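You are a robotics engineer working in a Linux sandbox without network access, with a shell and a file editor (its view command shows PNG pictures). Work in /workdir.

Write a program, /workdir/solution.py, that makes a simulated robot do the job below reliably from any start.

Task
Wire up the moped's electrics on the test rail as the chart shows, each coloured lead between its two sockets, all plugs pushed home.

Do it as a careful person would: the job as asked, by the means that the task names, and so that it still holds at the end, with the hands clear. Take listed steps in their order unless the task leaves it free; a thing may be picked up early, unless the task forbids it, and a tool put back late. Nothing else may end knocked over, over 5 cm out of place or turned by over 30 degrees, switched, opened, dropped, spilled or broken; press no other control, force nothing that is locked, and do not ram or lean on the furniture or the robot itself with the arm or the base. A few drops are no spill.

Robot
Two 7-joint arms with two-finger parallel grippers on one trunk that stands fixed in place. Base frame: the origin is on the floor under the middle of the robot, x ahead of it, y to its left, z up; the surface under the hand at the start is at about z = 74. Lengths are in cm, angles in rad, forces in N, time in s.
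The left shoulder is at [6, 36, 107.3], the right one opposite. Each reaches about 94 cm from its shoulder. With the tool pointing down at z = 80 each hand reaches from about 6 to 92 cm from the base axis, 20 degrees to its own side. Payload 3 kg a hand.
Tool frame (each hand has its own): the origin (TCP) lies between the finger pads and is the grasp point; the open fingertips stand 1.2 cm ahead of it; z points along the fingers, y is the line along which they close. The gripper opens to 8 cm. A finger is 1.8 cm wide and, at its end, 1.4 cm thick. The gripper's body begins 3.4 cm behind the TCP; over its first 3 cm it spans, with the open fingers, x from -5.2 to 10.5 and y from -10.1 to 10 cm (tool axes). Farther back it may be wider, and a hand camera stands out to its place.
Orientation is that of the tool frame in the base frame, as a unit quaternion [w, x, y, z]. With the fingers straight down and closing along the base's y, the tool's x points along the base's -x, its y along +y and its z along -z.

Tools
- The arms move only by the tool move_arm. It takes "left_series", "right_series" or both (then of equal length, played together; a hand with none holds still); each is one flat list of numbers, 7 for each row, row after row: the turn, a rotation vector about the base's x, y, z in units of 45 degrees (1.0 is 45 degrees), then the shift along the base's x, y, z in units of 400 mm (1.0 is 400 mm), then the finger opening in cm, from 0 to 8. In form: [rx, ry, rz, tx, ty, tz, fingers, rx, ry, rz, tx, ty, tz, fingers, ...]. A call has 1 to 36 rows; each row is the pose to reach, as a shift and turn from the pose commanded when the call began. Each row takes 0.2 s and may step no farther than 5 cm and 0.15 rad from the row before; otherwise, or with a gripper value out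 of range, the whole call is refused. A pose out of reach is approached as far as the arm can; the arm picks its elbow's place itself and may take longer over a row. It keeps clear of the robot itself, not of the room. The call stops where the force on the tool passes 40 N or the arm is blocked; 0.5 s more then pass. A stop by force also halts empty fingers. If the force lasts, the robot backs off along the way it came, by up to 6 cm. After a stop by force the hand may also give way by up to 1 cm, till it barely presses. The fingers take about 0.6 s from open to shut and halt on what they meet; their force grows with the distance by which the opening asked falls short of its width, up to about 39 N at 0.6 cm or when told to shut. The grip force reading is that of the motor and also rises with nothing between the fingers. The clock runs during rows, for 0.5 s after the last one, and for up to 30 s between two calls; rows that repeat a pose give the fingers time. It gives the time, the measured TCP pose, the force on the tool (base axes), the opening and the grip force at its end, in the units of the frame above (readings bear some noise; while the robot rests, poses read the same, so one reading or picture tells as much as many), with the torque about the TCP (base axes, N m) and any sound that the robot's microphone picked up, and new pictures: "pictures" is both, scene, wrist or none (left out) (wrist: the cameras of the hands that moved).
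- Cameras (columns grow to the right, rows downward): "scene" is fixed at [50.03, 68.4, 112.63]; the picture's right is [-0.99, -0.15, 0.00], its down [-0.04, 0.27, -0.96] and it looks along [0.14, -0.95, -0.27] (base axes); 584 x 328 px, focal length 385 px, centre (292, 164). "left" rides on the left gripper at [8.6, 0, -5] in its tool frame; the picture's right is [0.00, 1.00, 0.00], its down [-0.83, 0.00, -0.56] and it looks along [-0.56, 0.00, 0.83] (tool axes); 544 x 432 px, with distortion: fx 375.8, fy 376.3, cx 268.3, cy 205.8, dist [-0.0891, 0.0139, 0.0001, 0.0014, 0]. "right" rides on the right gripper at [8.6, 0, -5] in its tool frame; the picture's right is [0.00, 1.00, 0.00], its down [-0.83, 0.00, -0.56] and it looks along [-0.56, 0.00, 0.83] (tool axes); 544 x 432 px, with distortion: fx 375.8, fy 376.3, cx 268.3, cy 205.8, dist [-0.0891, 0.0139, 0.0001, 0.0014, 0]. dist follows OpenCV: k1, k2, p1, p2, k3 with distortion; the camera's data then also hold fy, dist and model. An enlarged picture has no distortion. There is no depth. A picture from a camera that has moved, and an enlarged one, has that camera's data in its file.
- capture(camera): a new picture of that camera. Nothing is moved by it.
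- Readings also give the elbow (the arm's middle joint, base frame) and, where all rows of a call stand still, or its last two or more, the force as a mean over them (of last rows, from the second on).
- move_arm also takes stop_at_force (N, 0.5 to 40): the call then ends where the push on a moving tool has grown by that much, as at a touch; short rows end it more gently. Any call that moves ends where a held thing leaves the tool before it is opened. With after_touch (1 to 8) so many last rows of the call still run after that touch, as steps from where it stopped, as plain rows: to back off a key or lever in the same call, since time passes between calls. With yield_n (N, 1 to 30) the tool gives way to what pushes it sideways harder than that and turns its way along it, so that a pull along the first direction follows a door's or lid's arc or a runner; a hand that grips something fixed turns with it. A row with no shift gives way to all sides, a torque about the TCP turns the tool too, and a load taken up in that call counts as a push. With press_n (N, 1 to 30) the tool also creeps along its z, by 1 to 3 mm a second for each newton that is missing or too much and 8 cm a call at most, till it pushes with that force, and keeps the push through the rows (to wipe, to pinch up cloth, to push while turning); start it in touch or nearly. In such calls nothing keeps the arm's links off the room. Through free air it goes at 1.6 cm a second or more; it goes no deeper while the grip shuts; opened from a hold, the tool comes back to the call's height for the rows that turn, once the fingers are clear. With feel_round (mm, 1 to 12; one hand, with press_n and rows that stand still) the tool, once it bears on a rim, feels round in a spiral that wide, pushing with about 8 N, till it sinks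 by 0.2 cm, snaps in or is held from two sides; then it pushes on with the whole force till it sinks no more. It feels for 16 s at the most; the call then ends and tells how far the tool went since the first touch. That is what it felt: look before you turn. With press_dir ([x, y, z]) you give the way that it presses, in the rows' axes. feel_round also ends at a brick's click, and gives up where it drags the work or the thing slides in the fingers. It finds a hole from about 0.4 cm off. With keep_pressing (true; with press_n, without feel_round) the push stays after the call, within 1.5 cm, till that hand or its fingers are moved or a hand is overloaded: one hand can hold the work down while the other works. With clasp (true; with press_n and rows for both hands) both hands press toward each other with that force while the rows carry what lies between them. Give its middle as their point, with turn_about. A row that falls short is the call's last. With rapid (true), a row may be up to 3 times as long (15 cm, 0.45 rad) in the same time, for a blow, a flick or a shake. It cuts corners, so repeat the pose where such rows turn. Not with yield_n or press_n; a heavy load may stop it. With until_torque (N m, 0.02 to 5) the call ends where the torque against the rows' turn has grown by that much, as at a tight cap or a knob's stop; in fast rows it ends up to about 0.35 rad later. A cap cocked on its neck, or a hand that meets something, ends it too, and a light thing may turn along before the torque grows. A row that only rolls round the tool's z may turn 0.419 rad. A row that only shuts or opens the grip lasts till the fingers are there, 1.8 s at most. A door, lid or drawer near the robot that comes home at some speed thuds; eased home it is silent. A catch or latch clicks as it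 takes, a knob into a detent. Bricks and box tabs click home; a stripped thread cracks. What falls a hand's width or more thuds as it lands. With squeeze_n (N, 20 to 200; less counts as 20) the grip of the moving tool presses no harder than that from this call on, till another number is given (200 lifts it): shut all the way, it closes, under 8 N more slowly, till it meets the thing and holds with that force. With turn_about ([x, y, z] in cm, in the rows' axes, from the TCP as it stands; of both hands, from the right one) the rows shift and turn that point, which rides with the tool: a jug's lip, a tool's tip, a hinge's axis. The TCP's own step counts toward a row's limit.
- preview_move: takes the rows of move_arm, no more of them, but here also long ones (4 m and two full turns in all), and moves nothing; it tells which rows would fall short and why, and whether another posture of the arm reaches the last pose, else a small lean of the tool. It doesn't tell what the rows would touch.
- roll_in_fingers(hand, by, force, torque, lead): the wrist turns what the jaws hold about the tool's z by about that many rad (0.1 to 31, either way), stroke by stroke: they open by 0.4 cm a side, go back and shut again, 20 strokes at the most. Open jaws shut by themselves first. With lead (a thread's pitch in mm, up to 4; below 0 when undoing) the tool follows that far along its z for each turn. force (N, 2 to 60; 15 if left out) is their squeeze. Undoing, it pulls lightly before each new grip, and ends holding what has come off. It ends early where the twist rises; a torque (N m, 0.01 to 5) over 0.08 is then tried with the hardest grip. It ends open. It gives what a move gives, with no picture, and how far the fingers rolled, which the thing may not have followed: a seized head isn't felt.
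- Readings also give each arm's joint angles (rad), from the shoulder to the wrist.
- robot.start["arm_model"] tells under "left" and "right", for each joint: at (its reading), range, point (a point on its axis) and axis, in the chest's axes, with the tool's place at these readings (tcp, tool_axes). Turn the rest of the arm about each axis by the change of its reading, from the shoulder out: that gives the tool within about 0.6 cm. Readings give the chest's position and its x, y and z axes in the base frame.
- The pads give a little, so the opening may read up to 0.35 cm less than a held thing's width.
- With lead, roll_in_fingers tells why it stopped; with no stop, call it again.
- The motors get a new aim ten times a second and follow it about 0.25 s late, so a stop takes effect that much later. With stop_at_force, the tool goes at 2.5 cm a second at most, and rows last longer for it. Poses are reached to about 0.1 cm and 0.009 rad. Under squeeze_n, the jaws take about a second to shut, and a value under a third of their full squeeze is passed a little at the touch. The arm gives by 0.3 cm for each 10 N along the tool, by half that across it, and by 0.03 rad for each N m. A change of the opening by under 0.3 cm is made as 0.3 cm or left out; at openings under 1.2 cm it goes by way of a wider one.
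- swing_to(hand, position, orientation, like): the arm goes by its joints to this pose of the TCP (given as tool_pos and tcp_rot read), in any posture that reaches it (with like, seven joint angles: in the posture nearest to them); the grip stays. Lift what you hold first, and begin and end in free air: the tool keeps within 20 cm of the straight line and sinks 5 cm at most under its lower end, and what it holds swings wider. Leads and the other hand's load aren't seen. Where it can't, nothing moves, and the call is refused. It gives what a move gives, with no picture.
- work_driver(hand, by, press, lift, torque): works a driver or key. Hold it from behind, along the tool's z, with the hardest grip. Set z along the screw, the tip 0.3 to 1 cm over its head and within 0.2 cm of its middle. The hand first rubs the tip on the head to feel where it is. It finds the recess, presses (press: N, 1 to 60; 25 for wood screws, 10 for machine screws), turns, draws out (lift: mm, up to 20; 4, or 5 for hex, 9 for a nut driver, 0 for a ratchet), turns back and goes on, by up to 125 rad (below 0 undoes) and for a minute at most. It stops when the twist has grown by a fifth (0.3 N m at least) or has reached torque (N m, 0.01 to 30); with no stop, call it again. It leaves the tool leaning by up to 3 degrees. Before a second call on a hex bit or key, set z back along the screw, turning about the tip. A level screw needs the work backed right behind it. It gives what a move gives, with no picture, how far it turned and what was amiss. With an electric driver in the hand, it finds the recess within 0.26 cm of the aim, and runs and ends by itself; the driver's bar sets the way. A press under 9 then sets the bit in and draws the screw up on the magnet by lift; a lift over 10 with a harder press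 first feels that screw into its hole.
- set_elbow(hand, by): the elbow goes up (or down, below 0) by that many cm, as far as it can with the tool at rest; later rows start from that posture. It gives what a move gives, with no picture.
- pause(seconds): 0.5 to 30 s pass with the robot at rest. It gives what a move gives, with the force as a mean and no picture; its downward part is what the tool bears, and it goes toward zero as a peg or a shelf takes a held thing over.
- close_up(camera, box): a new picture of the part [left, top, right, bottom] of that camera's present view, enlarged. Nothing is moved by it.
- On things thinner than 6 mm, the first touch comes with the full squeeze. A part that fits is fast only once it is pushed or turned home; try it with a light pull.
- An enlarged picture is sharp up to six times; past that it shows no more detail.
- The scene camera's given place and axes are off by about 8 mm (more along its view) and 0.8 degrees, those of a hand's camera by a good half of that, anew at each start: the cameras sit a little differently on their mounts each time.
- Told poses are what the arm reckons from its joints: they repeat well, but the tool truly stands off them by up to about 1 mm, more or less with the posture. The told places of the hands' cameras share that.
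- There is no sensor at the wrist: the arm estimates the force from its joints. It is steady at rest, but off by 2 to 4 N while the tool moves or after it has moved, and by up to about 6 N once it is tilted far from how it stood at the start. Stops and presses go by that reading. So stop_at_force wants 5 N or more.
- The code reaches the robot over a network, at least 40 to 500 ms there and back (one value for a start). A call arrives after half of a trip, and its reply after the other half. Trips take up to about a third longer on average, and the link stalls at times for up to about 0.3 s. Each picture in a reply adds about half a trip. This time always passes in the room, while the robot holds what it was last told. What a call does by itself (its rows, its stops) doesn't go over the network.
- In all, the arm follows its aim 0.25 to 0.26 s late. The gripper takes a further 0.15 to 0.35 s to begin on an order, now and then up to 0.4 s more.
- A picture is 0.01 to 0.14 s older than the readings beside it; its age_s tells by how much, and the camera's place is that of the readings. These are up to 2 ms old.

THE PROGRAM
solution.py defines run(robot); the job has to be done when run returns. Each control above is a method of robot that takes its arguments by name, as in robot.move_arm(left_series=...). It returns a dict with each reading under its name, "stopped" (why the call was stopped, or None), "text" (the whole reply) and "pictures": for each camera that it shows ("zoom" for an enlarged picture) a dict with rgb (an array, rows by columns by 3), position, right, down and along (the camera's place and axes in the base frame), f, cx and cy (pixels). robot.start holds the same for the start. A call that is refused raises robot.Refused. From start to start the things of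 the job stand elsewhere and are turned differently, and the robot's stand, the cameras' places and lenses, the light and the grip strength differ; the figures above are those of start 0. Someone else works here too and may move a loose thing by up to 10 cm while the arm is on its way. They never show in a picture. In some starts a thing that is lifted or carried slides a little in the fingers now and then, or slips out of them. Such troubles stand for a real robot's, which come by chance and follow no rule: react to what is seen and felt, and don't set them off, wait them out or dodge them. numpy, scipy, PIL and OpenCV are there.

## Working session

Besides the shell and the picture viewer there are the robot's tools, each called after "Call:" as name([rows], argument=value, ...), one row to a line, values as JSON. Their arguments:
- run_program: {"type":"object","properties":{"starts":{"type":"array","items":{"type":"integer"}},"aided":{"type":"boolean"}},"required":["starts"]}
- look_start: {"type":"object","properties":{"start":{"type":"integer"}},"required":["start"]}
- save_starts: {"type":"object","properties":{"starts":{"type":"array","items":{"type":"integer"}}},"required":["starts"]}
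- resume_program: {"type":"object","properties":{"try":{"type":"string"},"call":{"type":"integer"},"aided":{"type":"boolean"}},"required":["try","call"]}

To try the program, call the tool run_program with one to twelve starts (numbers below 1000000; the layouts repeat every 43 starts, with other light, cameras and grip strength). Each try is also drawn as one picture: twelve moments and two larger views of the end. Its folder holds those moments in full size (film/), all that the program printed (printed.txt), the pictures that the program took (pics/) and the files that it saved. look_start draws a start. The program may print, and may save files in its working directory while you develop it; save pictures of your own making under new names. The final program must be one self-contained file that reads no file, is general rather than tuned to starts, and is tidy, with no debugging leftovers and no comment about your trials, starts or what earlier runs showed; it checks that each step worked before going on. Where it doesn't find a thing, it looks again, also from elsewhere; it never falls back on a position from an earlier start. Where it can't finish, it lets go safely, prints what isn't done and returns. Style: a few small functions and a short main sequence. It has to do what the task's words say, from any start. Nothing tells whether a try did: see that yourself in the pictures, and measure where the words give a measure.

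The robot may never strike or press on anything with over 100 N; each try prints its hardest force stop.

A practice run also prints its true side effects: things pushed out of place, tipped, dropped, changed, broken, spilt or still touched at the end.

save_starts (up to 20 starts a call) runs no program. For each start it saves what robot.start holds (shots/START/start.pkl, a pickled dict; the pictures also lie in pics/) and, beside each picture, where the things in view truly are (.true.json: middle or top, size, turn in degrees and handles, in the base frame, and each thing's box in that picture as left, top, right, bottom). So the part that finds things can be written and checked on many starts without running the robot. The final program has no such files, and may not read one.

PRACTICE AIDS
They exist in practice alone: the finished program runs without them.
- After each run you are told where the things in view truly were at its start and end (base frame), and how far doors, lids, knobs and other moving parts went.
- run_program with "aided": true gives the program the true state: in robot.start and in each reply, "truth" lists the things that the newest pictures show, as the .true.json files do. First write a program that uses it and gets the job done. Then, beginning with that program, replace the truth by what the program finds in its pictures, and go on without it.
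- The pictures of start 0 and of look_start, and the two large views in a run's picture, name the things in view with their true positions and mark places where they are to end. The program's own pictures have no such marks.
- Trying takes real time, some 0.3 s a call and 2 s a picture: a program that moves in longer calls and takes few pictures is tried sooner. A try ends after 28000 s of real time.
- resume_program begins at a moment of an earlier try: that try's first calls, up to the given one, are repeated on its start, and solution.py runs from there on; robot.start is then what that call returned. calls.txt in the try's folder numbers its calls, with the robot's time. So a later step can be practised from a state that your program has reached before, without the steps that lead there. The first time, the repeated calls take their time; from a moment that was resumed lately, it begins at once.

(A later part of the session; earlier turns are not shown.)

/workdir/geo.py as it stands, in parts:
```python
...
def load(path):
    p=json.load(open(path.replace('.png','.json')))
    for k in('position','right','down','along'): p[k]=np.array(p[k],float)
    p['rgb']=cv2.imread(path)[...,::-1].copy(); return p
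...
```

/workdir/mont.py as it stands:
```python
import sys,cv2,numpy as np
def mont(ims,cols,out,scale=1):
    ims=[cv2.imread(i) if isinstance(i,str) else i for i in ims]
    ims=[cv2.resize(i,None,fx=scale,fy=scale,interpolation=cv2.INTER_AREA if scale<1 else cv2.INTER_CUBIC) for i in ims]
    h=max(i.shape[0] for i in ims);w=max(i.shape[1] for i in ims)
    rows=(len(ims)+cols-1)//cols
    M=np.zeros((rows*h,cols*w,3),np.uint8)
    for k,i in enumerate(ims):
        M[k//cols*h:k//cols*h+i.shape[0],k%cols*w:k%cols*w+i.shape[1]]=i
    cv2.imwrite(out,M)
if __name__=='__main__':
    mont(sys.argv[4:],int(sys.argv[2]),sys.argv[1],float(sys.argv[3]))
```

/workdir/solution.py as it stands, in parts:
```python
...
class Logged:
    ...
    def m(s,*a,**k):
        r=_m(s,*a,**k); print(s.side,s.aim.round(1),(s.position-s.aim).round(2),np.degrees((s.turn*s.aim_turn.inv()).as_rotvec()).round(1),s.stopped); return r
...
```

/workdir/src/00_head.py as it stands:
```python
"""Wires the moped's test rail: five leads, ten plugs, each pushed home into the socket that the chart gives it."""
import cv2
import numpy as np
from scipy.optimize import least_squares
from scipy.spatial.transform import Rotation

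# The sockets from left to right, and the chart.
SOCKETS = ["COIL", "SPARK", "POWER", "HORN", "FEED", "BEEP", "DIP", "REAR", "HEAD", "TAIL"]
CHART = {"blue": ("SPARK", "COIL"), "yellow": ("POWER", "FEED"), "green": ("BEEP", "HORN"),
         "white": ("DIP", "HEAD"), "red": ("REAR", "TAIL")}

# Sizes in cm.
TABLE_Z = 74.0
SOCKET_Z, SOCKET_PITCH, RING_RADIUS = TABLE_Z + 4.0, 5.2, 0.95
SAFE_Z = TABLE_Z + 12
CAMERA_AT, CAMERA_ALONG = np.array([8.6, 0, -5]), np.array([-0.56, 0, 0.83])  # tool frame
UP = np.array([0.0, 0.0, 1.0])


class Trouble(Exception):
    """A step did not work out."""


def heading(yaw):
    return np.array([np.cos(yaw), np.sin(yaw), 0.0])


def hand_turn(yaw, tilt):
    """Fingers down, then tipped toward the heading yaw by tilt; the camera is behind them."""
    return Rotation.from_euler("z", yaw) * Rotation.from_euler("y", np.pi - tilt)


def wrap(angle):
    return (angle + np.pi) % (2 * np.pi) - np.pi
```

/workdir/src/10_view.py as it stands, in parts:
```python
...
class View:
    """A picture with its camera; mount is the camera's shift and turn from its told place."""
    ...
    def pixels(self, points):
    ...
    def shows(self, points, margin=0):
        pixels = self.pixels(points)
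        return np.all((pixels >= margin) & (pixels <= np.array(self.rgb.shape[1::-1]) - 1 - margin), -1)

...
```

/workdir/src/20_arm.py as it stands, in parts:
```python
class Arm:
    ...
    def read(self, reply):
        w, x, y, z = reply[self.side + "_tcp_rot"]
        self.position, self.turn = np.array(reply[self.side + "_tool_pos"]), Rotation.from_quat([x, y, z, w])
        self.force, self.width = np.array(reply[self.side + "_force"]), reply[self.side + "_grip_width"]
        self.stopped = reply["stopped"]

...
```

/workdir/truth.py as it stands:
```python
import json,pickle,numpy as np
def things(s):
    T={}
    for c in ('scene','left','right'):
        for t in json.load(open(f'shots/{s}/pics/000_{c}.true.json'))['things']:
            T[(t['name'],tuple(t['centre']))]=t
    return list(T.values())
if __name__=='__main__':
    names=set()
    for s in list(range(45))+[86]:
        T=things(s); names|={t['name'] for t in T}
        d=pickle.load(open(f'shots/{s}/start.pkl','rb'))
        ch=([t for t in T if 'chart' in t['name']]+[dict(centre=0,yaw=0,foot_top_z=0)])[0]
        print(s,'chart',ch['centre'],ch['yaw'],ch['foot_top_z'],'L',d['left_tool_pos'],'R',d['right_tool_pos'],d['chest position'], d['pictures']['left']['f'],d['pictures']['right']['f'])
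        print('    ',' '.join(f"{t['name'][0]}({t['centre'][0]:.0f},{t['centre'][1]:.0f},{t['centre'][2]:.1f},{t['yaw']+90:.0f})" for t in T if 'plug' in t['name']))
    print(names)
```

Call:
run_program(starts=[0,5,16,11,26,41])

```text
start 0: the program ran to its end; ended at 51 s after 37 calls; force stops 0; side effects: none; picture: runs/008_start0/film.png
truly, at the start (base frame, cm): blue lead middle [56.9, 13.1, 74.3]; blue plug middle [67.7, 15.2, 74.6], turned -92.0 degrees; blue plug middle [67.6, 10.4, 74.6], turned -92.0 degrees; yellow lead middle [54.3, -22.6, 74.3]; yellow plug middle [65.1, -20.4, 74.6], turned -91.0 degrees; yellow plug middle [65.0, -25.2, 74.6], turned -91.0 degrees; green lead middle [55.8, 6.0, 74.3]; green plug middle [66.8, 5.3, 74.6], turned -106.0 degrees; green plug middle [65.5, 0.7, 74.6], turned -106.0 degrees; white lead middle [57.7, -36.1, 74.3]; white plug middle [66.2, -29.1, 74.6], turned -63.0 degrees; white plug middle [68.4, -33.4, 74.6], turned -63.0 degrees; red lead middle [54.5, -7.1, 74.3]; red plug middle [65.5, -6.9, 74.6], turned -101.0 degrees; red plug middle [64.5, -11.6, 74.6], turned -101.0 degrees; wiring chart middle [93.2, -5.7, 95.8], turned -94.0 degrees
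truly, at the end (base frame, cm): blue lead middle [56.9, 13.1, 74.3]; blue plug middle [67.7, 15.2, 74.6], turned -92.0 degrees; blue plug middle [67.6, 10.4, 74.6], turned -92.0 degrees; yellow lead middle [54.3, -22.6, 74.3]; yellow plug middle [65.1, -20.4, 74.6], turned -91.0 degrees; yellow plug middle [65.0, -25.2, 74.6], turned -91.0 degrees; green lead middle [55.8, 6.0, 74.3]; green plug middle [66.8, 5.3, 74.6], turned -106.0 degrees; green plug middle [65.5, 0.7, 74.6], turned -106.0 degrees; white lead middle [57.7, -36.1, 74.3]; white plug middle [66.2, -29.1, 74.6], turned -63.0 degrees; white plug middle [68.4, -33.4, 74.6], turned -63.0 degrees; red lead middle [54.5, -7.1, 74.3]; red plug middle [65.5, -6.9, 74.6], turned -101.0 degrees; red plug middle [64.5, -11.6, 74.6], turned -101.0 degrees
right [ 46. -46. 108.] [-0.04 -0.05 -0.01] [ 0.1 -0.1  0.1] None
left [ 46.9   0.  104.5] [-0.05 -0.09 -0.03] [ 0.   0.1 -0.2] None
RAIL [75.09996389 -9.97329151 78.        ] -0.0063123618667363214
left [60.6 -9.9 93.9] [-0.05 -0.1   0.01] [0.  0.2 0.1] None
left [67.3 -0.4 90.4] [ 0.03 -0.11  0.03] [ 0.  -0.1 -0.4] None
left [70.2 -1.9 95.9] [-0.04  0.02 -0.07] [-0.1  0.2  0. ] None
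left [67.2 -1.5 90.4] [0.04 0.03 0.07] [-0.2 -0.2 -0.1] None
left [67.9  4.1 87.4] [-0.02 -0.02 -0.  ] [-0.1  0.  -0.1] None
CAL left [74.44 -9.96 77.98] -0.02 [ 0.4889 -0.2849 -0.0732  0.0038 -0.0088 -0.0038]
left [ 55.1   2.2 100.5] [-0.   -0.03  0.05] [-0.2 -0.2 -0.1] None
left [63.4  0.1 87.3] [-0.01 -0.01 -0.01] [0. 0. 0.] None
left [ 46.  46. 108.] [ 0.04 -0.02  0.05] [-0.1  0.1 -0.3] None
right [60.6 -9.9 93.9] [ 0.06 -0.14  0.08] [ 0.1  0.1 -0.1] None
right [ 67.1 -19.5  90.4] [-0.04  0.09  0.07] [ 0.1  0.1 -0.1] None
right [ 70.1 -17.9  95.9] [-0.1   0.05  0.1 ] [-0.2  0.  -0.1] None
right [ 67.1 -18.4  90.4] [-0.02 -0.06  0.01] [0.3 0.1 0.1] None
right [ 67.8 -23.9  87.4] [ 0.02 -0.    0.01] [0.1 0.2 0.1] None
CAL right [74.49 -9.91 78.03] 0.05 [ 0.6255 -0.1154  0.0543  0.0022 -0.0071  0.0035]
right [ 55.  -21.8 100.5] [-0.02  0.01  0.  ] [-0.2 -0.  -0.1] None
right [ 63.3 -19.9  87.3] [-0.05 -0.04 -0.08] [-0.1  0.   0.1] None
right [ 46. -46. 108.] [-0.04 -0.05  0.  ] [ 0.1 -0.1 -0.2] None
PREVIEW {'stopped': None, 'text': 'left hand would fall short: row 2 (row 2: the arm is stretched; short by 15.1 cm and 0.0 rad; no clear posture reaches the last pose from here)', 'left hand would fall short': 'row 2 (row 2: the arm is stretched; short by 15.1 cm and 0.0 rad; no clear posture reaches the last pose from here)', 'pictures': {}}
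PREVIEW {'stopped': None, 'text': 'every row is in reach', 'every row is in reach': '', 'pictures': {}}

start 5: the program ran to its end; ended at 60 s after 37 calls; force stops 0; side effects: none; picture: runs/008_start5/film.png
truly, at the start (base frame, cm): blue lead middle [66.2, 28.8, 74.3]; blue plug middle [76.8, 32.1, 74.6], turned -85.0 degrees; blue plug middle [77.1, 27.4, 74.6], turned -85.0 degrees; yellow lead middle [60.5, -9.1, 74.3]; yellow plug middle [70.1, -4.2, 74.6], turned -75.0 degrees; yellow plug middle [71.8, -8.7, 74.6], turned -75.0 degrees; green lead middle [62.8, 21.2, 74.3]; green plug middle [73.5, 18.4, 74.6], turned -117.0 degrees; green plug middle [71.2, 14.1, 74.6], turned -117.0 degrees; white lead middle [60.2, -17.6, 74.3]; white plug middle [71.3, -16.3, 74.6], turned -95.0 degrees; white plug middle [70.6, -21.0, 74.6], turned -98.0 degrees; red lead middle [61.3, 3.5, 74.3]; red plug middle [72.2, 5.3, 74.6], turned -94.0 degrees; red plug middle [71.9, 0.5, 74.6], turned -94.0 degrees
truly, at the end (base frame, cm): blue lead middle [66.2, 28.8, 74.3]; blue plug middle [76.8, 32.1, 74.6], turned -85.0 degrees; blue plug middle [77.1, 27.4, 74.6], turned -85.0 degrees; yellow lead middle [60.5, -9.1, 74.3]; yellow plug middle [70.1, -4.2, 74.6], turned -75.0 degrees; yellow plug middle [71.8, -8.7, 74.6], turned -75.0 degrees; green lead middle [62.8, 21.2, 74.3]; green plug middle [73.5, 18.4, 74.6], turned -117.0 degrees; green plug middle [71.2, 14.1, 74.6], turned -117.0 degrees; white lead middle [60.2, -17.6, 74.3]; white plug middle [71.3, -16.3, 74.6], turned -95.0 degrees; white plug middle [70.6, -21.0, 74.6], turned -98.0 degrees; red lead middle [61.3, 3.5, 74.3]; red plug middle [72.2, 5.3, 74.6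], turned -94.0 degrees; red plug middle [71.9, 0.5, 74.6], turned -94.0 degrees; new bush middle [59.5, 53.0, 75.2], turned -90.0 degrees
right [ 46. -46. 108.] [-0.08 -0.04 -0.06] [ 0.1 -0.1  0.1] None
left [ 46.9   0.  104.5] [ 0.1   0.04 -0.01] [-0.  -0.1  0. ] None
RAIL [80.92364198  4.74115323 78.        ] -0.002028948267595985
left [66.4  4.8 93.9] [-0.04 -0.04 -0.01] [ 0.1 -0.   0. ] None
left [73.  14.3 90.4] [ 0.06 -0.02  0.05] [ 0.1 -0.1 -0.2] None
left [76.  12.8 95.9] [ 0.03 -0.04  0.07] [ 0.1  0.  -0. ] None
left [73.  13.2 90.4] [ 0.02 -0.    0.03] [ 0.1 -0.   0.1] None
left [73.7 18.8 87.4] [-0.05 -0.01 -0.  ] [-0.1  0.  -0. ] None
CAL left [79.53  5.08 78.05] 0.13 [ 0.2892 -0.6642  0.1319  0.      0.0022 -0.003 ]
left [ 60.9  16.8 100.5] [ 0.1  -0.05 -0.03] [ 0.2 -0.1  0.1] None
left [69.2 14.8 87.3] [0.09 0.03 0.06] [0.1 0.1 0.1] None
left [ 46.  46. 108.] [ 0.01 -0.04 -0.03] [ 0.  -0.1 -0. ] None
right [66.4  4.8 93.9] [ 0.05 -0.12  0.11] [ 0.  -0.  -0.1] None
right [73.  -4.8 90.4] [-0.08  0.08 -0.01] [-0.1  0.1 -0.2] None
right [75.9 -3.2 95.9] [-0.03 -0.05 -0.02] [ 0.1  0.2 -0. ] None
right [73.  -3.7 90.4] [ 0.03 -0.    0.11] [ 0.3 -0.   0.1] None
right [73.6 -9.2 87.4] [-0.09 -0.05  0.02] [-0.1 -0.2  0.2] None
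CAL right [79.54  4.99 78.09] -0.02 [ 0.0494 -0.0728  0.1925  0.0009 -0.0062  0.0027]
right [ 60.8  -7.2 100.5] [-0.09 -0.07  0.05] [ 0.1 -0.  -0. ] None
right [69.2 -5.2 87.3] [-0.01 -0.04  0.04] [0.  0.2 0. ] None
right [ 46. -46. 108.] [-0.05 -0.12 -0.02] [ 0.1  0.1 -0.1] None
PREVIEW {'stopped': None, 'text': 'left hand would fall short: row 2 (row 2: the arm is stretched; short by 15.0 cm and 0.0 rad; no clear posture reaches the last pose from here)', 'left hand would fall short': 'row 2 (row 2: the arm is stretched; short by 15.0 cm and 0.0 rad; no clear posture reaches the last pose from here)', 'pictures': {}}
PREVIEW {'stopped': None, 'text': 'every row is in reach', 'every row is in reach': '', 'pictures': {}}

start 16: the program ran to its end; ended at 48 s after 37 calls; force stops 0; side effects: none; picture: runs/008_start16/film.png
truly, at the start (base frame, cm): blue lead middle [67.0, 20.0, 74.3]; blue plug middle [76.9, 15.0, 74.6], turned -129.0 degrees; blue plug middle [73.8, 11.3, 74.6], turned -129.0 degrees; yellow lead middle [57.2, -18.0, 74.3]; yellow plug middle [68.2, -17.4, 74.6], turned -100.0 degrees; yellow plug middle [67.4, -22.1, 74.6], turned -100.0 degrees; green lead middle [57.9, 1.7, 74.3]; green plug middle [69.0, 0.8, 74.6], turned -107.0 degrees; green plug middle [67.6, -3.8, 74.6], turned -107.0 degrees; white lead middle [59.0, -32.6, 74.3]; white plug middle [69.6, -29.2, 74.6], turned -85.0 degrees; white plug middle [70.0, -34.0, 74.6], turned -85.0 degrees; red lead middle [66.6, -15.4, 74.3]; red plug middle [75.4, -15.4, 74.6], turned -74.0 degrees; red plug middle [76.7, -20.0, 74.6], turned -74.0 degrees; new bush middle [59.5, 38.0, 75.2], turned -90.0 degrees
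truly, at the end (base frame, cm): blue lead middle [67.0, 20.0, 74.3]; blue plug middle [76.9, 15.0, 74.6], turned -129.0 degrees; blue plug middle [73.8, 11.3, 74.6], turned -129.0 degrees; yellow lead middle [57.2, -18.0, 74.3]; yellow plug middle [68.2, -17.4, 74.6], turned -100.0 degrees; yellow plug middle [67.4, -22.1, 74.6], turned -100.0 degrees; green lead middle [57.9, 1.7, 74.3]; green plug middle [69.0, 0.8, 74.6], turned -107.0 degrees; green plug middle [67.6, -3.8, 74.6], turned -107.0 degrees; white lead middle [59.0, -32.6, 74.3]; white plug middle [69.6, -29.2, 74.6], turned -85.0 degrees; white plug middle [70.0, -34.0, 74.6], turned -85.0 degrees; red lead middle [66.6, -15.4, 74.3]; red plug middle [75.4, -15.4, 74.6], turned -74.0 degrees; red plug middle [76.7, -20.0, 74.6], turned -74.0 degrees; new bush middle [59.5, 44.0, 75.2], turned -90.0 degrees
right [ 46. -46. 108.] [-0.02 -0.05  0.05] [0.1 0.1 0.1] None
left [ 46.9   0.  104.5] [ 0.01  0.03 -0.01] [-0.2 -0.   0.2] None
RAIL [78.57795913 -9.68557553 78.        ] -0.011707441741582506
left [64.1 -9.5 93.9] [-0.01  0.04  0.06] [-0.1 -0.  -0.2] None
left [70.8 -0.1 90.4] [-0.03 -0.1  -0.02] [ 0.3 -0.   0. ] None
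left [73.7 -1.6 95.9] [0.09 0.01 0.1 ] [-0.   0.   0.2] None
left [70.8 -1.1 90.4] [ 0.04  0.06 -0.04] [ 0.1 -0.2 -0.1] None
left [71.5  4.4 87.4] [-0.03 -0.07 -0.01] [-0.  -0.2 -0.4] None
CAL left [79.52 -9.92 78.02] 0.03 [ 0.2242  0.5069 -0.4959  0.0011 -0.0017 -0.0067]
left [ 58.7   2.5 100.5] [ 0.04  0.05 -0.03] [ 0.1 -0.2 -0. ] None
left [67.   0.5 87.3] [ 0.   -0.03  0.03] [ 0.1  0.3 -0.1] None
left [ 46.  46. 108.] [ 0.11 -0.04 -0.02] [-0.1 -0.1 -0.1] None
right [64.1 -9.5 93.9] [-0.01 -0.12  0.11] [-0.2  0.1 -0.1] None
right [ 70.6 -19.1  90.4] [-0.04  0.13  0.04] [ 0.  -0.1 -0.2] None
right [ 73.5 -17.6  95.9] [0.02 0.05 0.05] [-0.1  0.  -0.1] None
right [ 70.6 -18.1  90.4] [-0.01  0.01  0.05] [0.  0.  0.1] None
right [ 71.2 -23.6  87.4] [-0.04  0.03 -0.05] [-0.1 -0.2 -0.3] None
CAL right [79.47 -9.93 78.02] 0.15 [ 0.0897  0.1067  0.2658  0.0081 -0.0014  0.0035]
right [ 58.4 -21.4 100.5] [ 0.05 -0.   -0.02] [-0.1  0.1 -0.1] None
right [ 66.7 -19.5  87.3] [ 0.07 -0.03  0.1 ] [-0.1  0.2  0.1] None
right [ 46. -46. 108.] [ 0.1   0.02 -0.05] [-0.2 -0.2  0.1] None
PREVIEW {'stopped': None, 'text': 'left hand would fall short: row 2 (row 2: the arm is stretched; short by 15.1 cm and 0.0 rad; no clear posture reaches the last pose from here)', 'left hand would fall short': 'row 2 (row 2: the arm is stretched; short by 15.1 cm and 0.0 rad; no clear posture reaches the last pose from here)', 'pictures': {}}
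PREVIEW {'stopped': None, 'text': 'every row is in reach', 'every row is in reach': '', 'pictures': {}}

start 11: the program ran to its end; ended at 48 s after 37 calls; force stops 0; side effects: none; picture: runs/008_start11/film.png
truly, at the start (base frame, cm): blue lead middle [59.1, 31.0, 74.3]; blue plug middle [70.1, 32.0, 74.6], turned -97.0 degrees; blue plug middle [69.5, 27.2, 74.6], turned -97.0 degrees; yellow lead middle [56.7, 3.3, 74.3]; yellow plug middle [67.5, 5.5, 74.6], turned -91.0 degrees; yellow plug middle [67.4, 0.7, 74.6], turned -91.0 degrees; green lead middle [58.9, 20.6, 74.3]; green plug middle [70.6, 20.9, 74.6], turned -92.0 degrees; green plug middle [68.4, 17.4, 74.6], turned -94.0 degrees; white lead middle [53.9, -5.2, 74.3]; white plug middle [64.9, -6.0, 74.6], turned -107.0 degrees; white plug middle [63.5, -10.5, 74.6], turned -107.0 degrees; red lead middle [64.6, 12.2, 74.3]; red plug middle [75.3, 12.7, 74.6], turned -98.0 degrees; red plug middle [75.1, 7.9, 74.6], turned -101.0 degrees
truly, at the end (base frame, cm): blue lead middle [59.1, 31.0, 74.3]; blue plug middle [70.1, 32.0, 74.6], turned -97.0 degrees; blue plug middle [69.5, 27.2, 74.6], turned -97.0 degrees; yellow lead middle [56.7, 3.3, 74.3]; yellow plug middle [67.5, 5.5, 74.6], turned -91.0 degrees; yellow plug middle [67.4, 0.7, 74.6], turned -91.0 degrees; green lead middle [58.9, 20.6, 74.3]; green plug middle [70.6, 20.9, 74.6], turned -92.0 degrees; green plug middle [68.4, 17.4, 74.6], turned -94.0 degrees; white lead middle [53.9, -5.2, 74.3]; white plug middle [64.9, -6.0, 74.6], turned -107.0 degrees; white plug middle [63.5, -10.5, 74.6], turned -107.0 degrees; red lead middle [64.6, 12.2, 74.3]; red plug middle [75.3, 12.7, 74.6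], turned -98.0 degrees; red plug middle [75.1, 7.9, 74.6], turned -101.0 degrees
right [ 46. -46. 108.] [0.09 0.1  0.  ] [0. 0. 0.] None
left [ 46.9   0.  104.5] [-0.04  0.06  0.  ] [0.3 0.1 0.1] None
RAIL [78.68744731  9.95570249 78.        ] 0.0002513661668357572
left [64.2 10.  93.9] [ 0.03 -0.03 -0.01] [ 0.2  0.2 -0.2] None
left [70.8 19.5 90.4] [-0.06 -0.16  0.02] [-0.2 -0.3  0.1] None
left [73.7 18.  95.9] [-0.02 -0.15 -0.02] [ 0.1 -0.1 -0.2] None
left [70.8 18.4 90.4] [-0.03  0.03 -0.02] [-0.1 -0.1 -0. ] None
left [71.4 24.  87.4] [-0.04 -0.09  0.04] [-0.1 -0.3 -0.2] None
CAL left [79.41  9.8  78.07] -0.15 [ 0.3522  0.2284 -0.0685 -0.0026 -0.01    0.0033]
left [ 58.6  22.  100.5] [-0.04  0.09  0.  ] [-0.  -0.4 -0.2] None
left [67.  20.  87.3] [ 0.05 -0.04  0.04] [-0.   0.2 -0. ] None
left [ 46.  46. 108.] [ 0.06  0.01 -0.06] [-0.1 -0.2 -0. ] None
right [64.2 10.  93.9] [ 0.07 -0.1   0.14] [-0.   0.1  0.1] None
right [70.8  0.4 90.4] [-0.03  0.    0.01] [ 0.2  0.  -0.1] None
right [73.7  2.  95.9] [ 0.05 -0.06 -0.01] [0.1 0.  0.1] None
right [70.8  1.5 90.4] [ 0.09 -0.02  0.02] [-0.  -0.   0.1] None
right [71.4 -4.  87.4] [-0.01 -0.01  0.02] [-0.   0.   0.1] None
CAL right [79.5   9.98 78.05] -0.16 [ 0.3374 -0.2026 -0.9281  0.0011 -0.0063 -0.0025]
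right [ 58.6  -2.  100.5] [ 0.06 -0.04  0.01] [-0.2 -0.4  0.1] None
right [67.  -0.  87.3] [ 0.05 -0.1   0.1 ] [-0.1  0.2 -0. ] None
right [ 46. -46. 108.] [ 0.14  0.07 -0.02] [-0.1  0.1 -0. ] None
PREVIEW {'stopped': None, 'text': 'left hand would fall short: row 2 (row 2: the arm is stretched; short by 14.9 cm and 0.0 rad; no clear posture reaches the last pose from here)', 'left hand would fall short': 'row 2 (row 2: the arm is stretched; short by 14.9 cm and 0.0 rad; no clear posture reaches the last pose from here)', 'pictures': {}}
PREVIEW {'stopped': None, 'text': 'every row is in reach', 'every row is in reach': '', 'pictures': {}}

start 26: the program ran to its end; ended at 41 s after 37 calls; force stops 0; side effects: none; picture: runs/008_start26/film.png
truly, at the start (base frame, cm): blue lead middle [61.2, 20.9, 74.3]; blue plug middle [70.7, 26.5, 74.6], turned -71.0 degrees; blue plug middle [72.2, 22.0, 74.6], turned -71.0 degrees; yellow lead middle [54.6, -5.7, 74.3]; yellow plug middle [65.3, -3.2, 74.6], turned -89.0 degrees; yellow plug middle [65.4, -8.0, 74.6], turned -89.0 degrees; green lead middle [52.3, 14.1, 74.3]; green plug middle [63.4, 15.5, 74.6], turned -93.0 degrees; green plug middle [62.8, 10.8, 74.6], turned -95.0 degrees; white lead middle [59.6, -19.7, 74.3]; white plug middle [69.7, -15.3, 74.6], turned -79.0 degrees; white plug middle [70.7, -20.0, 74.6], turned -79.0 degrees; red lead middle [59.3, 11.0, 74.4]; red plug middle [69.7, 14.6, 74.6], turned -83.0 degrees; red plug middle [70.3, 9.9, 74.6], turned -83.0 degrees; new bush middle [60.5, 53.0, 75.2], turned -90.0 degrees
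truly, at the end (base frame, cm): blue lead middle [61.2, 20.9, 74.3]; blue plug middle [70.7, 26.5, 74.6], turned -71.0 degrees; blue plug middle [72.2, 22.0, 74.6], turned -71.0 degrees; yellow lead middle [54.6, -5.7, 74.3]; yellow plug middle [65.3, -3.2, 74.6], turned -89.0 degrees; yellow plug middle [65.4, -8.0, 74.6], turned -89.0 degrees; green lead middle [52.3, 14.1, 74.3]; green plug middle [63.4, 15.5, 74.6], turned -93.0 degrees; green plug middle [62.8, 10.8, 74.6], turned -95.0 degrees; white lead middle [59.6, -19.7, 74.3]; white plug middle [69.7, -15.3, 74.6], turned -79.0 degrees; white plug middle [70.7, -20.0, 74.6], turned -79.0 degrees; red lead middle [59.3, 11.0, 74.4]; red plug middle [69.7, 14.6, 74.6], turned -83.0 degrees; red plug middle [70.3, 9.9, 74.6], turned -83.0 degrees; cracked bush middle [67.5, 54.0, 75.2], turned -90.0 degrees
right [ 46. -46. 108.] [-0.04 -0.08 -0.03] [0.2 0.  0.1] None
left [ 46.9   0.  104.5] [-0.02 -0.04  0.07] [ 0.2 -0.   0.3] None
RAIL [74.32820791  4.93952056 78.        ] 0.0038871286595219662
left [59.8  4.9 93.9] [ 0.02 -0.02 -0.02] [-0.   0.2  0. ] None
left [66.4 14.4 90.4] [ 0.03 -0.03  0.02] [-0.1  0.1 -0.2] None
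left [69.3 12.9 95.9] [ 0.01 -0.08  0.06] [-0.2  0.   0.1] None
left [66.4 13.4 90.4] [-0.03  0.04  0.07] [-0.3 -0.1 -0.1] None
left [67.  18.9 87.4] [-0.01 -0.08 -0.  ] [ 0.1 -0.1 -0.1] None
CAL left [74.44  4.91 78.  ] -0.16 [ 0.1285  0.1854 -0.2114  0.005  -0.0059  0.0036]
left [ 54.2  16.9 100.5] [-0.08 -0.1   0.  ] [-0.1 -0.1 -0.2] None
left [62.6 14.9 87.3] [ 0.01 -0.03 -0.04] [-0.   0.5 -0.1] None
left [ 46.  46. 108.] [-0.05  0.03  0.08] [-0.1  0.1  0.1] None
right [59.8  4.9 93.9] [0.   0.09 0.  ] [-0.   0.2  0. ] None
right [66.5 -4.6 90.4] [-0.07  0.16 -0.06] [-0.2 -0.1  0.1] None
right [69.4 -3.1 95.9] [ 0.05 -0.05 -0.02] [ 0.2 -0.1 -0.1] None
right [66.5 -3.6 90.4] [ 0.03 -0.04  0.06] [0.1 0.1 0.1] None
right [67.1 -9.1 87.4] [ 0.01 -0.01  0.05] [ 0.1 -0.3  0.2] None
CAL right [74.64  4.99 78.08] -0.29 [ 0.3639 -0.4299 -0.0942 -0.0066 -0.0108  0.0047]
right [ 54.3  -7.1 100.5] [-0.01 -0.03  0.1 ] [ 0.2 -0.2 -0. ] None
right [62.6 -5.1 87.3] [ 0.02 -0.    0.04] [0.1 0.3 0.2] None
right [ 46. -46. 108.] [-0.06 -0.04  0.03] [ 0.   0.  -0.1] None
PREVIEW {'stopped': None, 'text': 'left hand would fall short: row 2 (row 2: the arm is stretched; short by 14.9 cm and 0.0 rad; no clear posture reaches the last pose from here)', 'left hand would fall short': 'row 2 (row 2: the arm is stretched; short by 14.9 cm and 0.0 rad; no clear posture reaches the last pose from here)', 'pictures': {}}
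PREVIEW {'stopped': None, 'text': 'every row is in reach', 'every row is in reach': '', 'pictures': {}}

start 41: the program ran to its end; ended at 52 s after 37 calls; force stops 0; side effects: none; picture: runs/008_start41/film.png
truly, at the start (base frame, cm): blue lead middle [60.8, 31.4, 74.3]; blue plug middle [71.6, 28.8, 74.6], turned -116.0 degrees; blue plug middle [69.5, 24.5, 74.6], turned -116.0 degrees; yellow lead middle [56.2, -0.3, 74.3]; yellow plug middle [66.2, -4.9, 74.6], turned -127.0 degrees; yellow plug middle [63.3, -8.7, 74.6], turned -127.0 degrees; green lead middle [55.4, 10.5, 74.3]; green plug middle [64.8, 16.4, 74.6], turned -71.0 degrees; green plug middle [66.3, 11.9, 74.7], turned -73.0 degrees; white lead middle [57.5, -16.7, 74.3]; white plug middle [68.4, -18.0, 74.6], turned -109.0 degrees; white plug middle [66.9, -22.5, 74.6], turned -109.0 degrees; red lead middle [57.5, 7.9, 74.4]; red plug middle [68.7, 6.9, 74.6], turned -106.0 degrees; red plug middle [66.9, 2.4, 74.6], turned -104.0 degrees; new bush middle [60.5, 53.0, 75.2], turned -90.0 degrees
truly, at the end (base frame, cm): blue lead middle [60.8, 31.4, 74.3]; blue plug middle [71.6, 28.8, 74.6], turned -116.0 degrees; blue plug middle [69.5, 24.5, 74.6], turned -116.0 degrees; yellow lead middle [56.2, -0.3, 74.3]; yellow plug middle [66.2, -4.9, 74.6], turned -127.0 degrees; yellow plug middle [63.3, -8.7, 74.6], turned -127.0 degrees; green lead middle [55.4, 10.5, 74.3]; green plug middle [64.8, 16.4, 74.6], turned -71.0 degrees; green plug middle [66.3, 11.9, 74.7], turned -73.0 degrees; white lead middle [57.5, -16.7, 74.3]; white plug middle [68.4, -18.0, 74.6], turned -109.0 degrees; white plug middle [66.9, -22.5, 74.6], turned -109.0 degrees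; red lead middle [57.5, 7.9, 74.4]; red plug middle [68.7, 6.9, 74.6], turned -106.0 degrees; red plug middle [66.9, 2.4, 74.6], turned -104.0 degrees
right [ 46. -46. 108.] [-0.04 -0.01 -0.05] [0.2 0.  0.1] None
left [ 46.9   0.  104.5] [ 0.02 -0.02 -0.05] [ 0.1 -0.1  0.1] None
RAIL [74.80554863  5.24606026 78.        ] -0.014628663174979588
left [60.3  5.5 93.9] [ 0.05  0.04 -0.02] [ 0.   0.1 -0.1] None
left [67.  14.9 90.4] [-0.08 -0.08 -0.02] [ 0.3  0.  -0.1] None
left [69.9 13.3 95.9] [ 0.04  0.07 -0.07] [ 0.1  0.  -0.1] None
left [67.  13.8 90.4] [ 0.02 -0.02  0.03] [-0.1 -0.  -0.2] None
left [67.8 19.4 87.4] [ 0.04 -0.    0.02] [-0.2  0.  -0. ] None
CAL left [74.45  4.93 77.98] -0.21 [ 0.1602  0.0517  0.8504  0.0057 -0.0047 -0.006 ]
left [ 54.9  17.5 100.5] [ 0.06  0.   -0.05] [ 0.  -0.1 -0.1] None
left [63.2 15.4 87.3] [ 0.02 -0.04  0.04] [ 0.1  0.1 -0.1] None
left [ 46.  46. 108.] [ 0.01  0.01 -0.04] [-0.3  0.  -0.1] None
right [60.3  5.5 93.9] [ 0.02 -0.06  0.08] [-0.   0.1  0.3] None
right [66.8 -4.2 90.4] [-0.06  0.02 -0.01] [ 0.1 -0.2  0.1] None
right [69.7 -2.7 95.9] [-0.08  0.08 -0.01] [-0.   0.  -0.1] None
right [66.8 -3.1 90.4] [-0.05  0.08  0.04] [ 0.2 -0.2 -0.2] None
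right [67.3 -8.6 87.4] [-0.03 -0.02 -0.03] [ 0.2 -0.1  0.1] None
CAL right [74.49  5.03 78.02] -0.01 [ 6.146e-01  6.010e-02  2.620e-02 -6.000e-04 -4.900e-03  6.000e-03]
right [ 54.6  -6.5 100.5] [ 0.02  0.01 -0.05] [-0.2 -0.1 -0.1] None
right [62.9 -4.6 87.3] [ 0.05 -0.03  0.05] [-0.2  0.1  0. ] None
right [ 46. -46. 108.] [ 0.06 -0.04 -0.03] [ 0.  -0.1 -0.2] None
PREVIEW {'stopped': None, 'text': 'left hand would fall short: row 2 (row 2: the arm is stretched; short by 15.0 cm and 0.0 rad; no clear posture reaches the last pose from here)', 'left hand would fall short': 'row 2 (row 2: the arm is stretched; short by 15.0 cm and 0.0 rad; no clear posture reaches the last pose from here)', 'pictures': {}}
PREVIEW {'stopped': None, 'text': 'every row is in reach', 'every row is in reach': '', 'pictures': {}}
```

```bash
cd /workdir; cat > t5.py <<'E'
import pickle,cv2
from mont import mont
ims=[]
for s in (0,5,16,11,26,41):
    L=pickle.load(open(f'runs/008_start{s}/log.pkl','rb'))
    P=[(k['camera'],r['pictures'][k['camera']]) for n,k,r in L if n=='capture']
    l=[p for c,p in P if c=='left']; r=[p for c,p in P if c=='right']
    ims+=[r[-2]['rgb'][...,::-1],l[-2]['rgb'][...,::-1]]
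mont(ims,4,'tmp/a.png',0.85)
E
python3 t5.py
```

```text
(no output)
```

View /workdir/tmp/a.png

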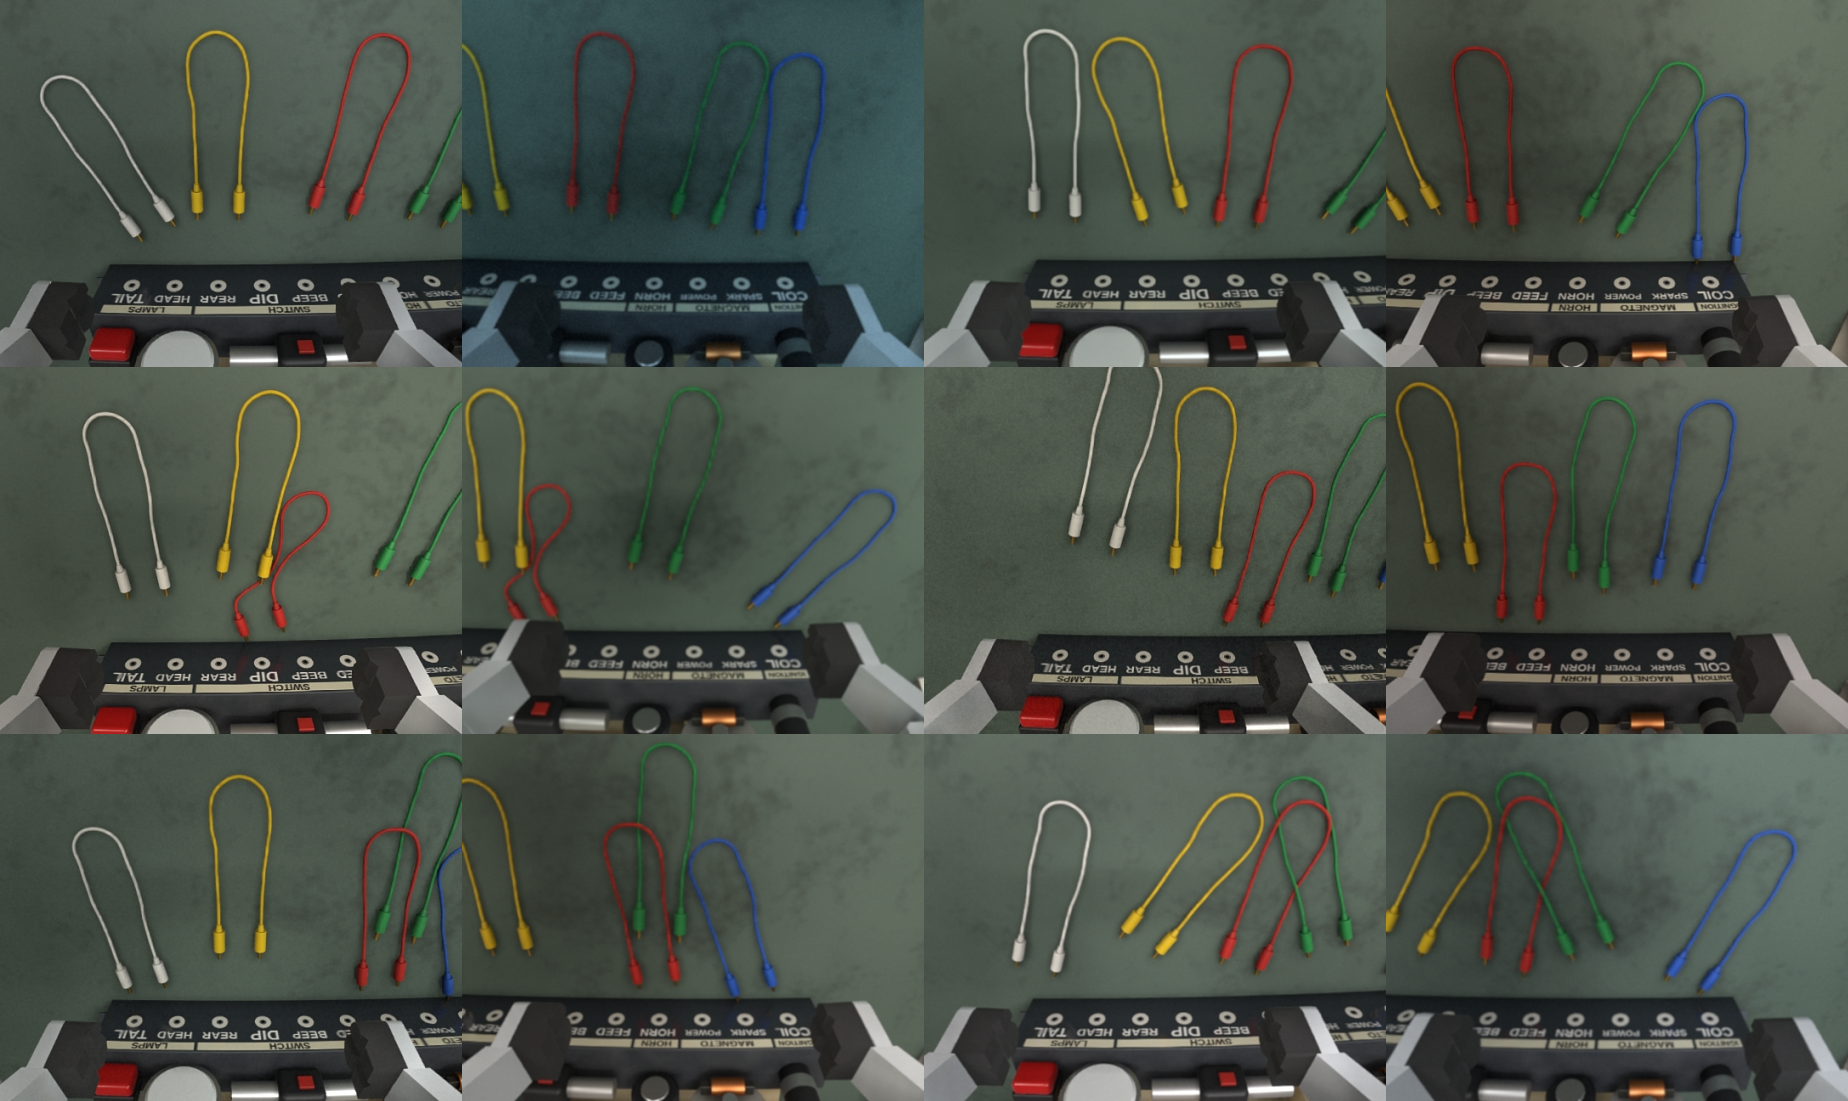

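```bash
cd /workdir; cat > t6.py <<'E'
import pickle,time
from truth import things
exec(open('src/00_head.py').read()+open('src/10_view.py').read()+open('src/30_rail.py').read())
np.set_printoptions(precision=2,suppress=True)
D={}
for s in list(range(45))+[86]:
    d=pickle.load(open(f'shots/{s}/start.pkl','rb'))
    for c in('left','right'):
        v=View(d['pictures'][c]); im=cv2.GaussianBlur(v.rgb.astype(np.float32),(0,0),0.8)+4
        g=np.stack(np.meshgrid(np.arange(50,72,.5),np.arange(-35,35,.5),[74.]),-1).reshape(-1,3); g=g[v.shows(g)]; px=v.pixels(g).round().astype(int)
        tab=np.median(im[px[:,1],px[:,0]],0); D.setdefault('tab',[]).append(tab)
        l=np.log(im/tab); t=l[px[:,1],px[:,0]]
        D.setdefault('tabspread',[]).append(np.r_[np.percentile(t.mean(1),[3,90]),np.percentile(t[:,0]-t[:,1],[10,90]),np.percentile(t[:,2]-t[:,1],[10,90])])
        for t in things(s):
            if 'plug' in t['name']:
                X=np.array(t['centre'])-0.3*heading(np.radians(t['yaw']+90))
                if not v.shows(X,15): continue
                u,w=v.pixels(X).round().astype(int); patch=l[w-9:w+10,u-9:u+10].reshape(-1,3)
                k=np.argsort(-np.linalg.norm(patch,axis=1)-2*patch.mean(1).clip(None,0))[:25]; m=np.median(patch[k],0)
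                D.setdefault(t['name'],[]).append([m.mean(),m[0]-m[1],m[2]-m[1]])
for k,v in D.items(): print(k,len(v),'\n',np.percentile(v,[0,5,50,95,100],axis=0).T)
E
python3 t6.py
```

```text
tab 92 
 [[ 48.03  57.04  71.68  87.72  92.95]
 [ 54.46  65.1   79.01  93.49 104.44]
 [ 48.04  56.04  69.37  82.18  90.7 ]]
tabspread 92 
 [[-0.47 -0.4  -0.31 -0.22 -0.19]
 [ 0.05  0.07  0.11  0.19  0.22]
 [-0.09 -0.04 -0.02 -0.01 -0.01]
 [ 0.01  0.01  0.05  0.13  0.16]
 [-0.08 -0.04 -0.01 -0.    0.  ]
 [ 0.01  0.01  0.02  0.03  0.03]]
blue plug 92 
 [[-0.05 -0.04  0.06  0.2   0.26]
 [-0.46 -0.43 -0.38 -0.33 -0.28]
 [ 0.71  0.73  0.77  0.79  0.79]]
green plug 145 
 [[-0.39 -0.2  -0.07  0.06  0.17]
 [-0.84 -0.82 -0.71 -0.56  0.98]
 [-0.51 -0.49 -0.45 -0.37  0.02]]
red plug 173 
 [[-0.28 -0.24 -0.15  0.01  0.05]
 [ 1.06  1.14  1.29  1.38  1.41]
 [-0.01  0.    0.03  0.06  0.06]]
yellow plug 135 
 [[ 0.04  0.07  0.2   0.4   0.44]
 [ 0.28  0.29  0.31  0.33  0.33]
 [-1.53 -1.48 -1.33 -1.03 -0.85]]
white plug 100 
 [[0.77 0.83 0.9  0.96 0.99]
 [0.11 0.12 0.13 0.14 0.14]
 [0.06 0.07 0.08 0.09 0.1 ]]
```

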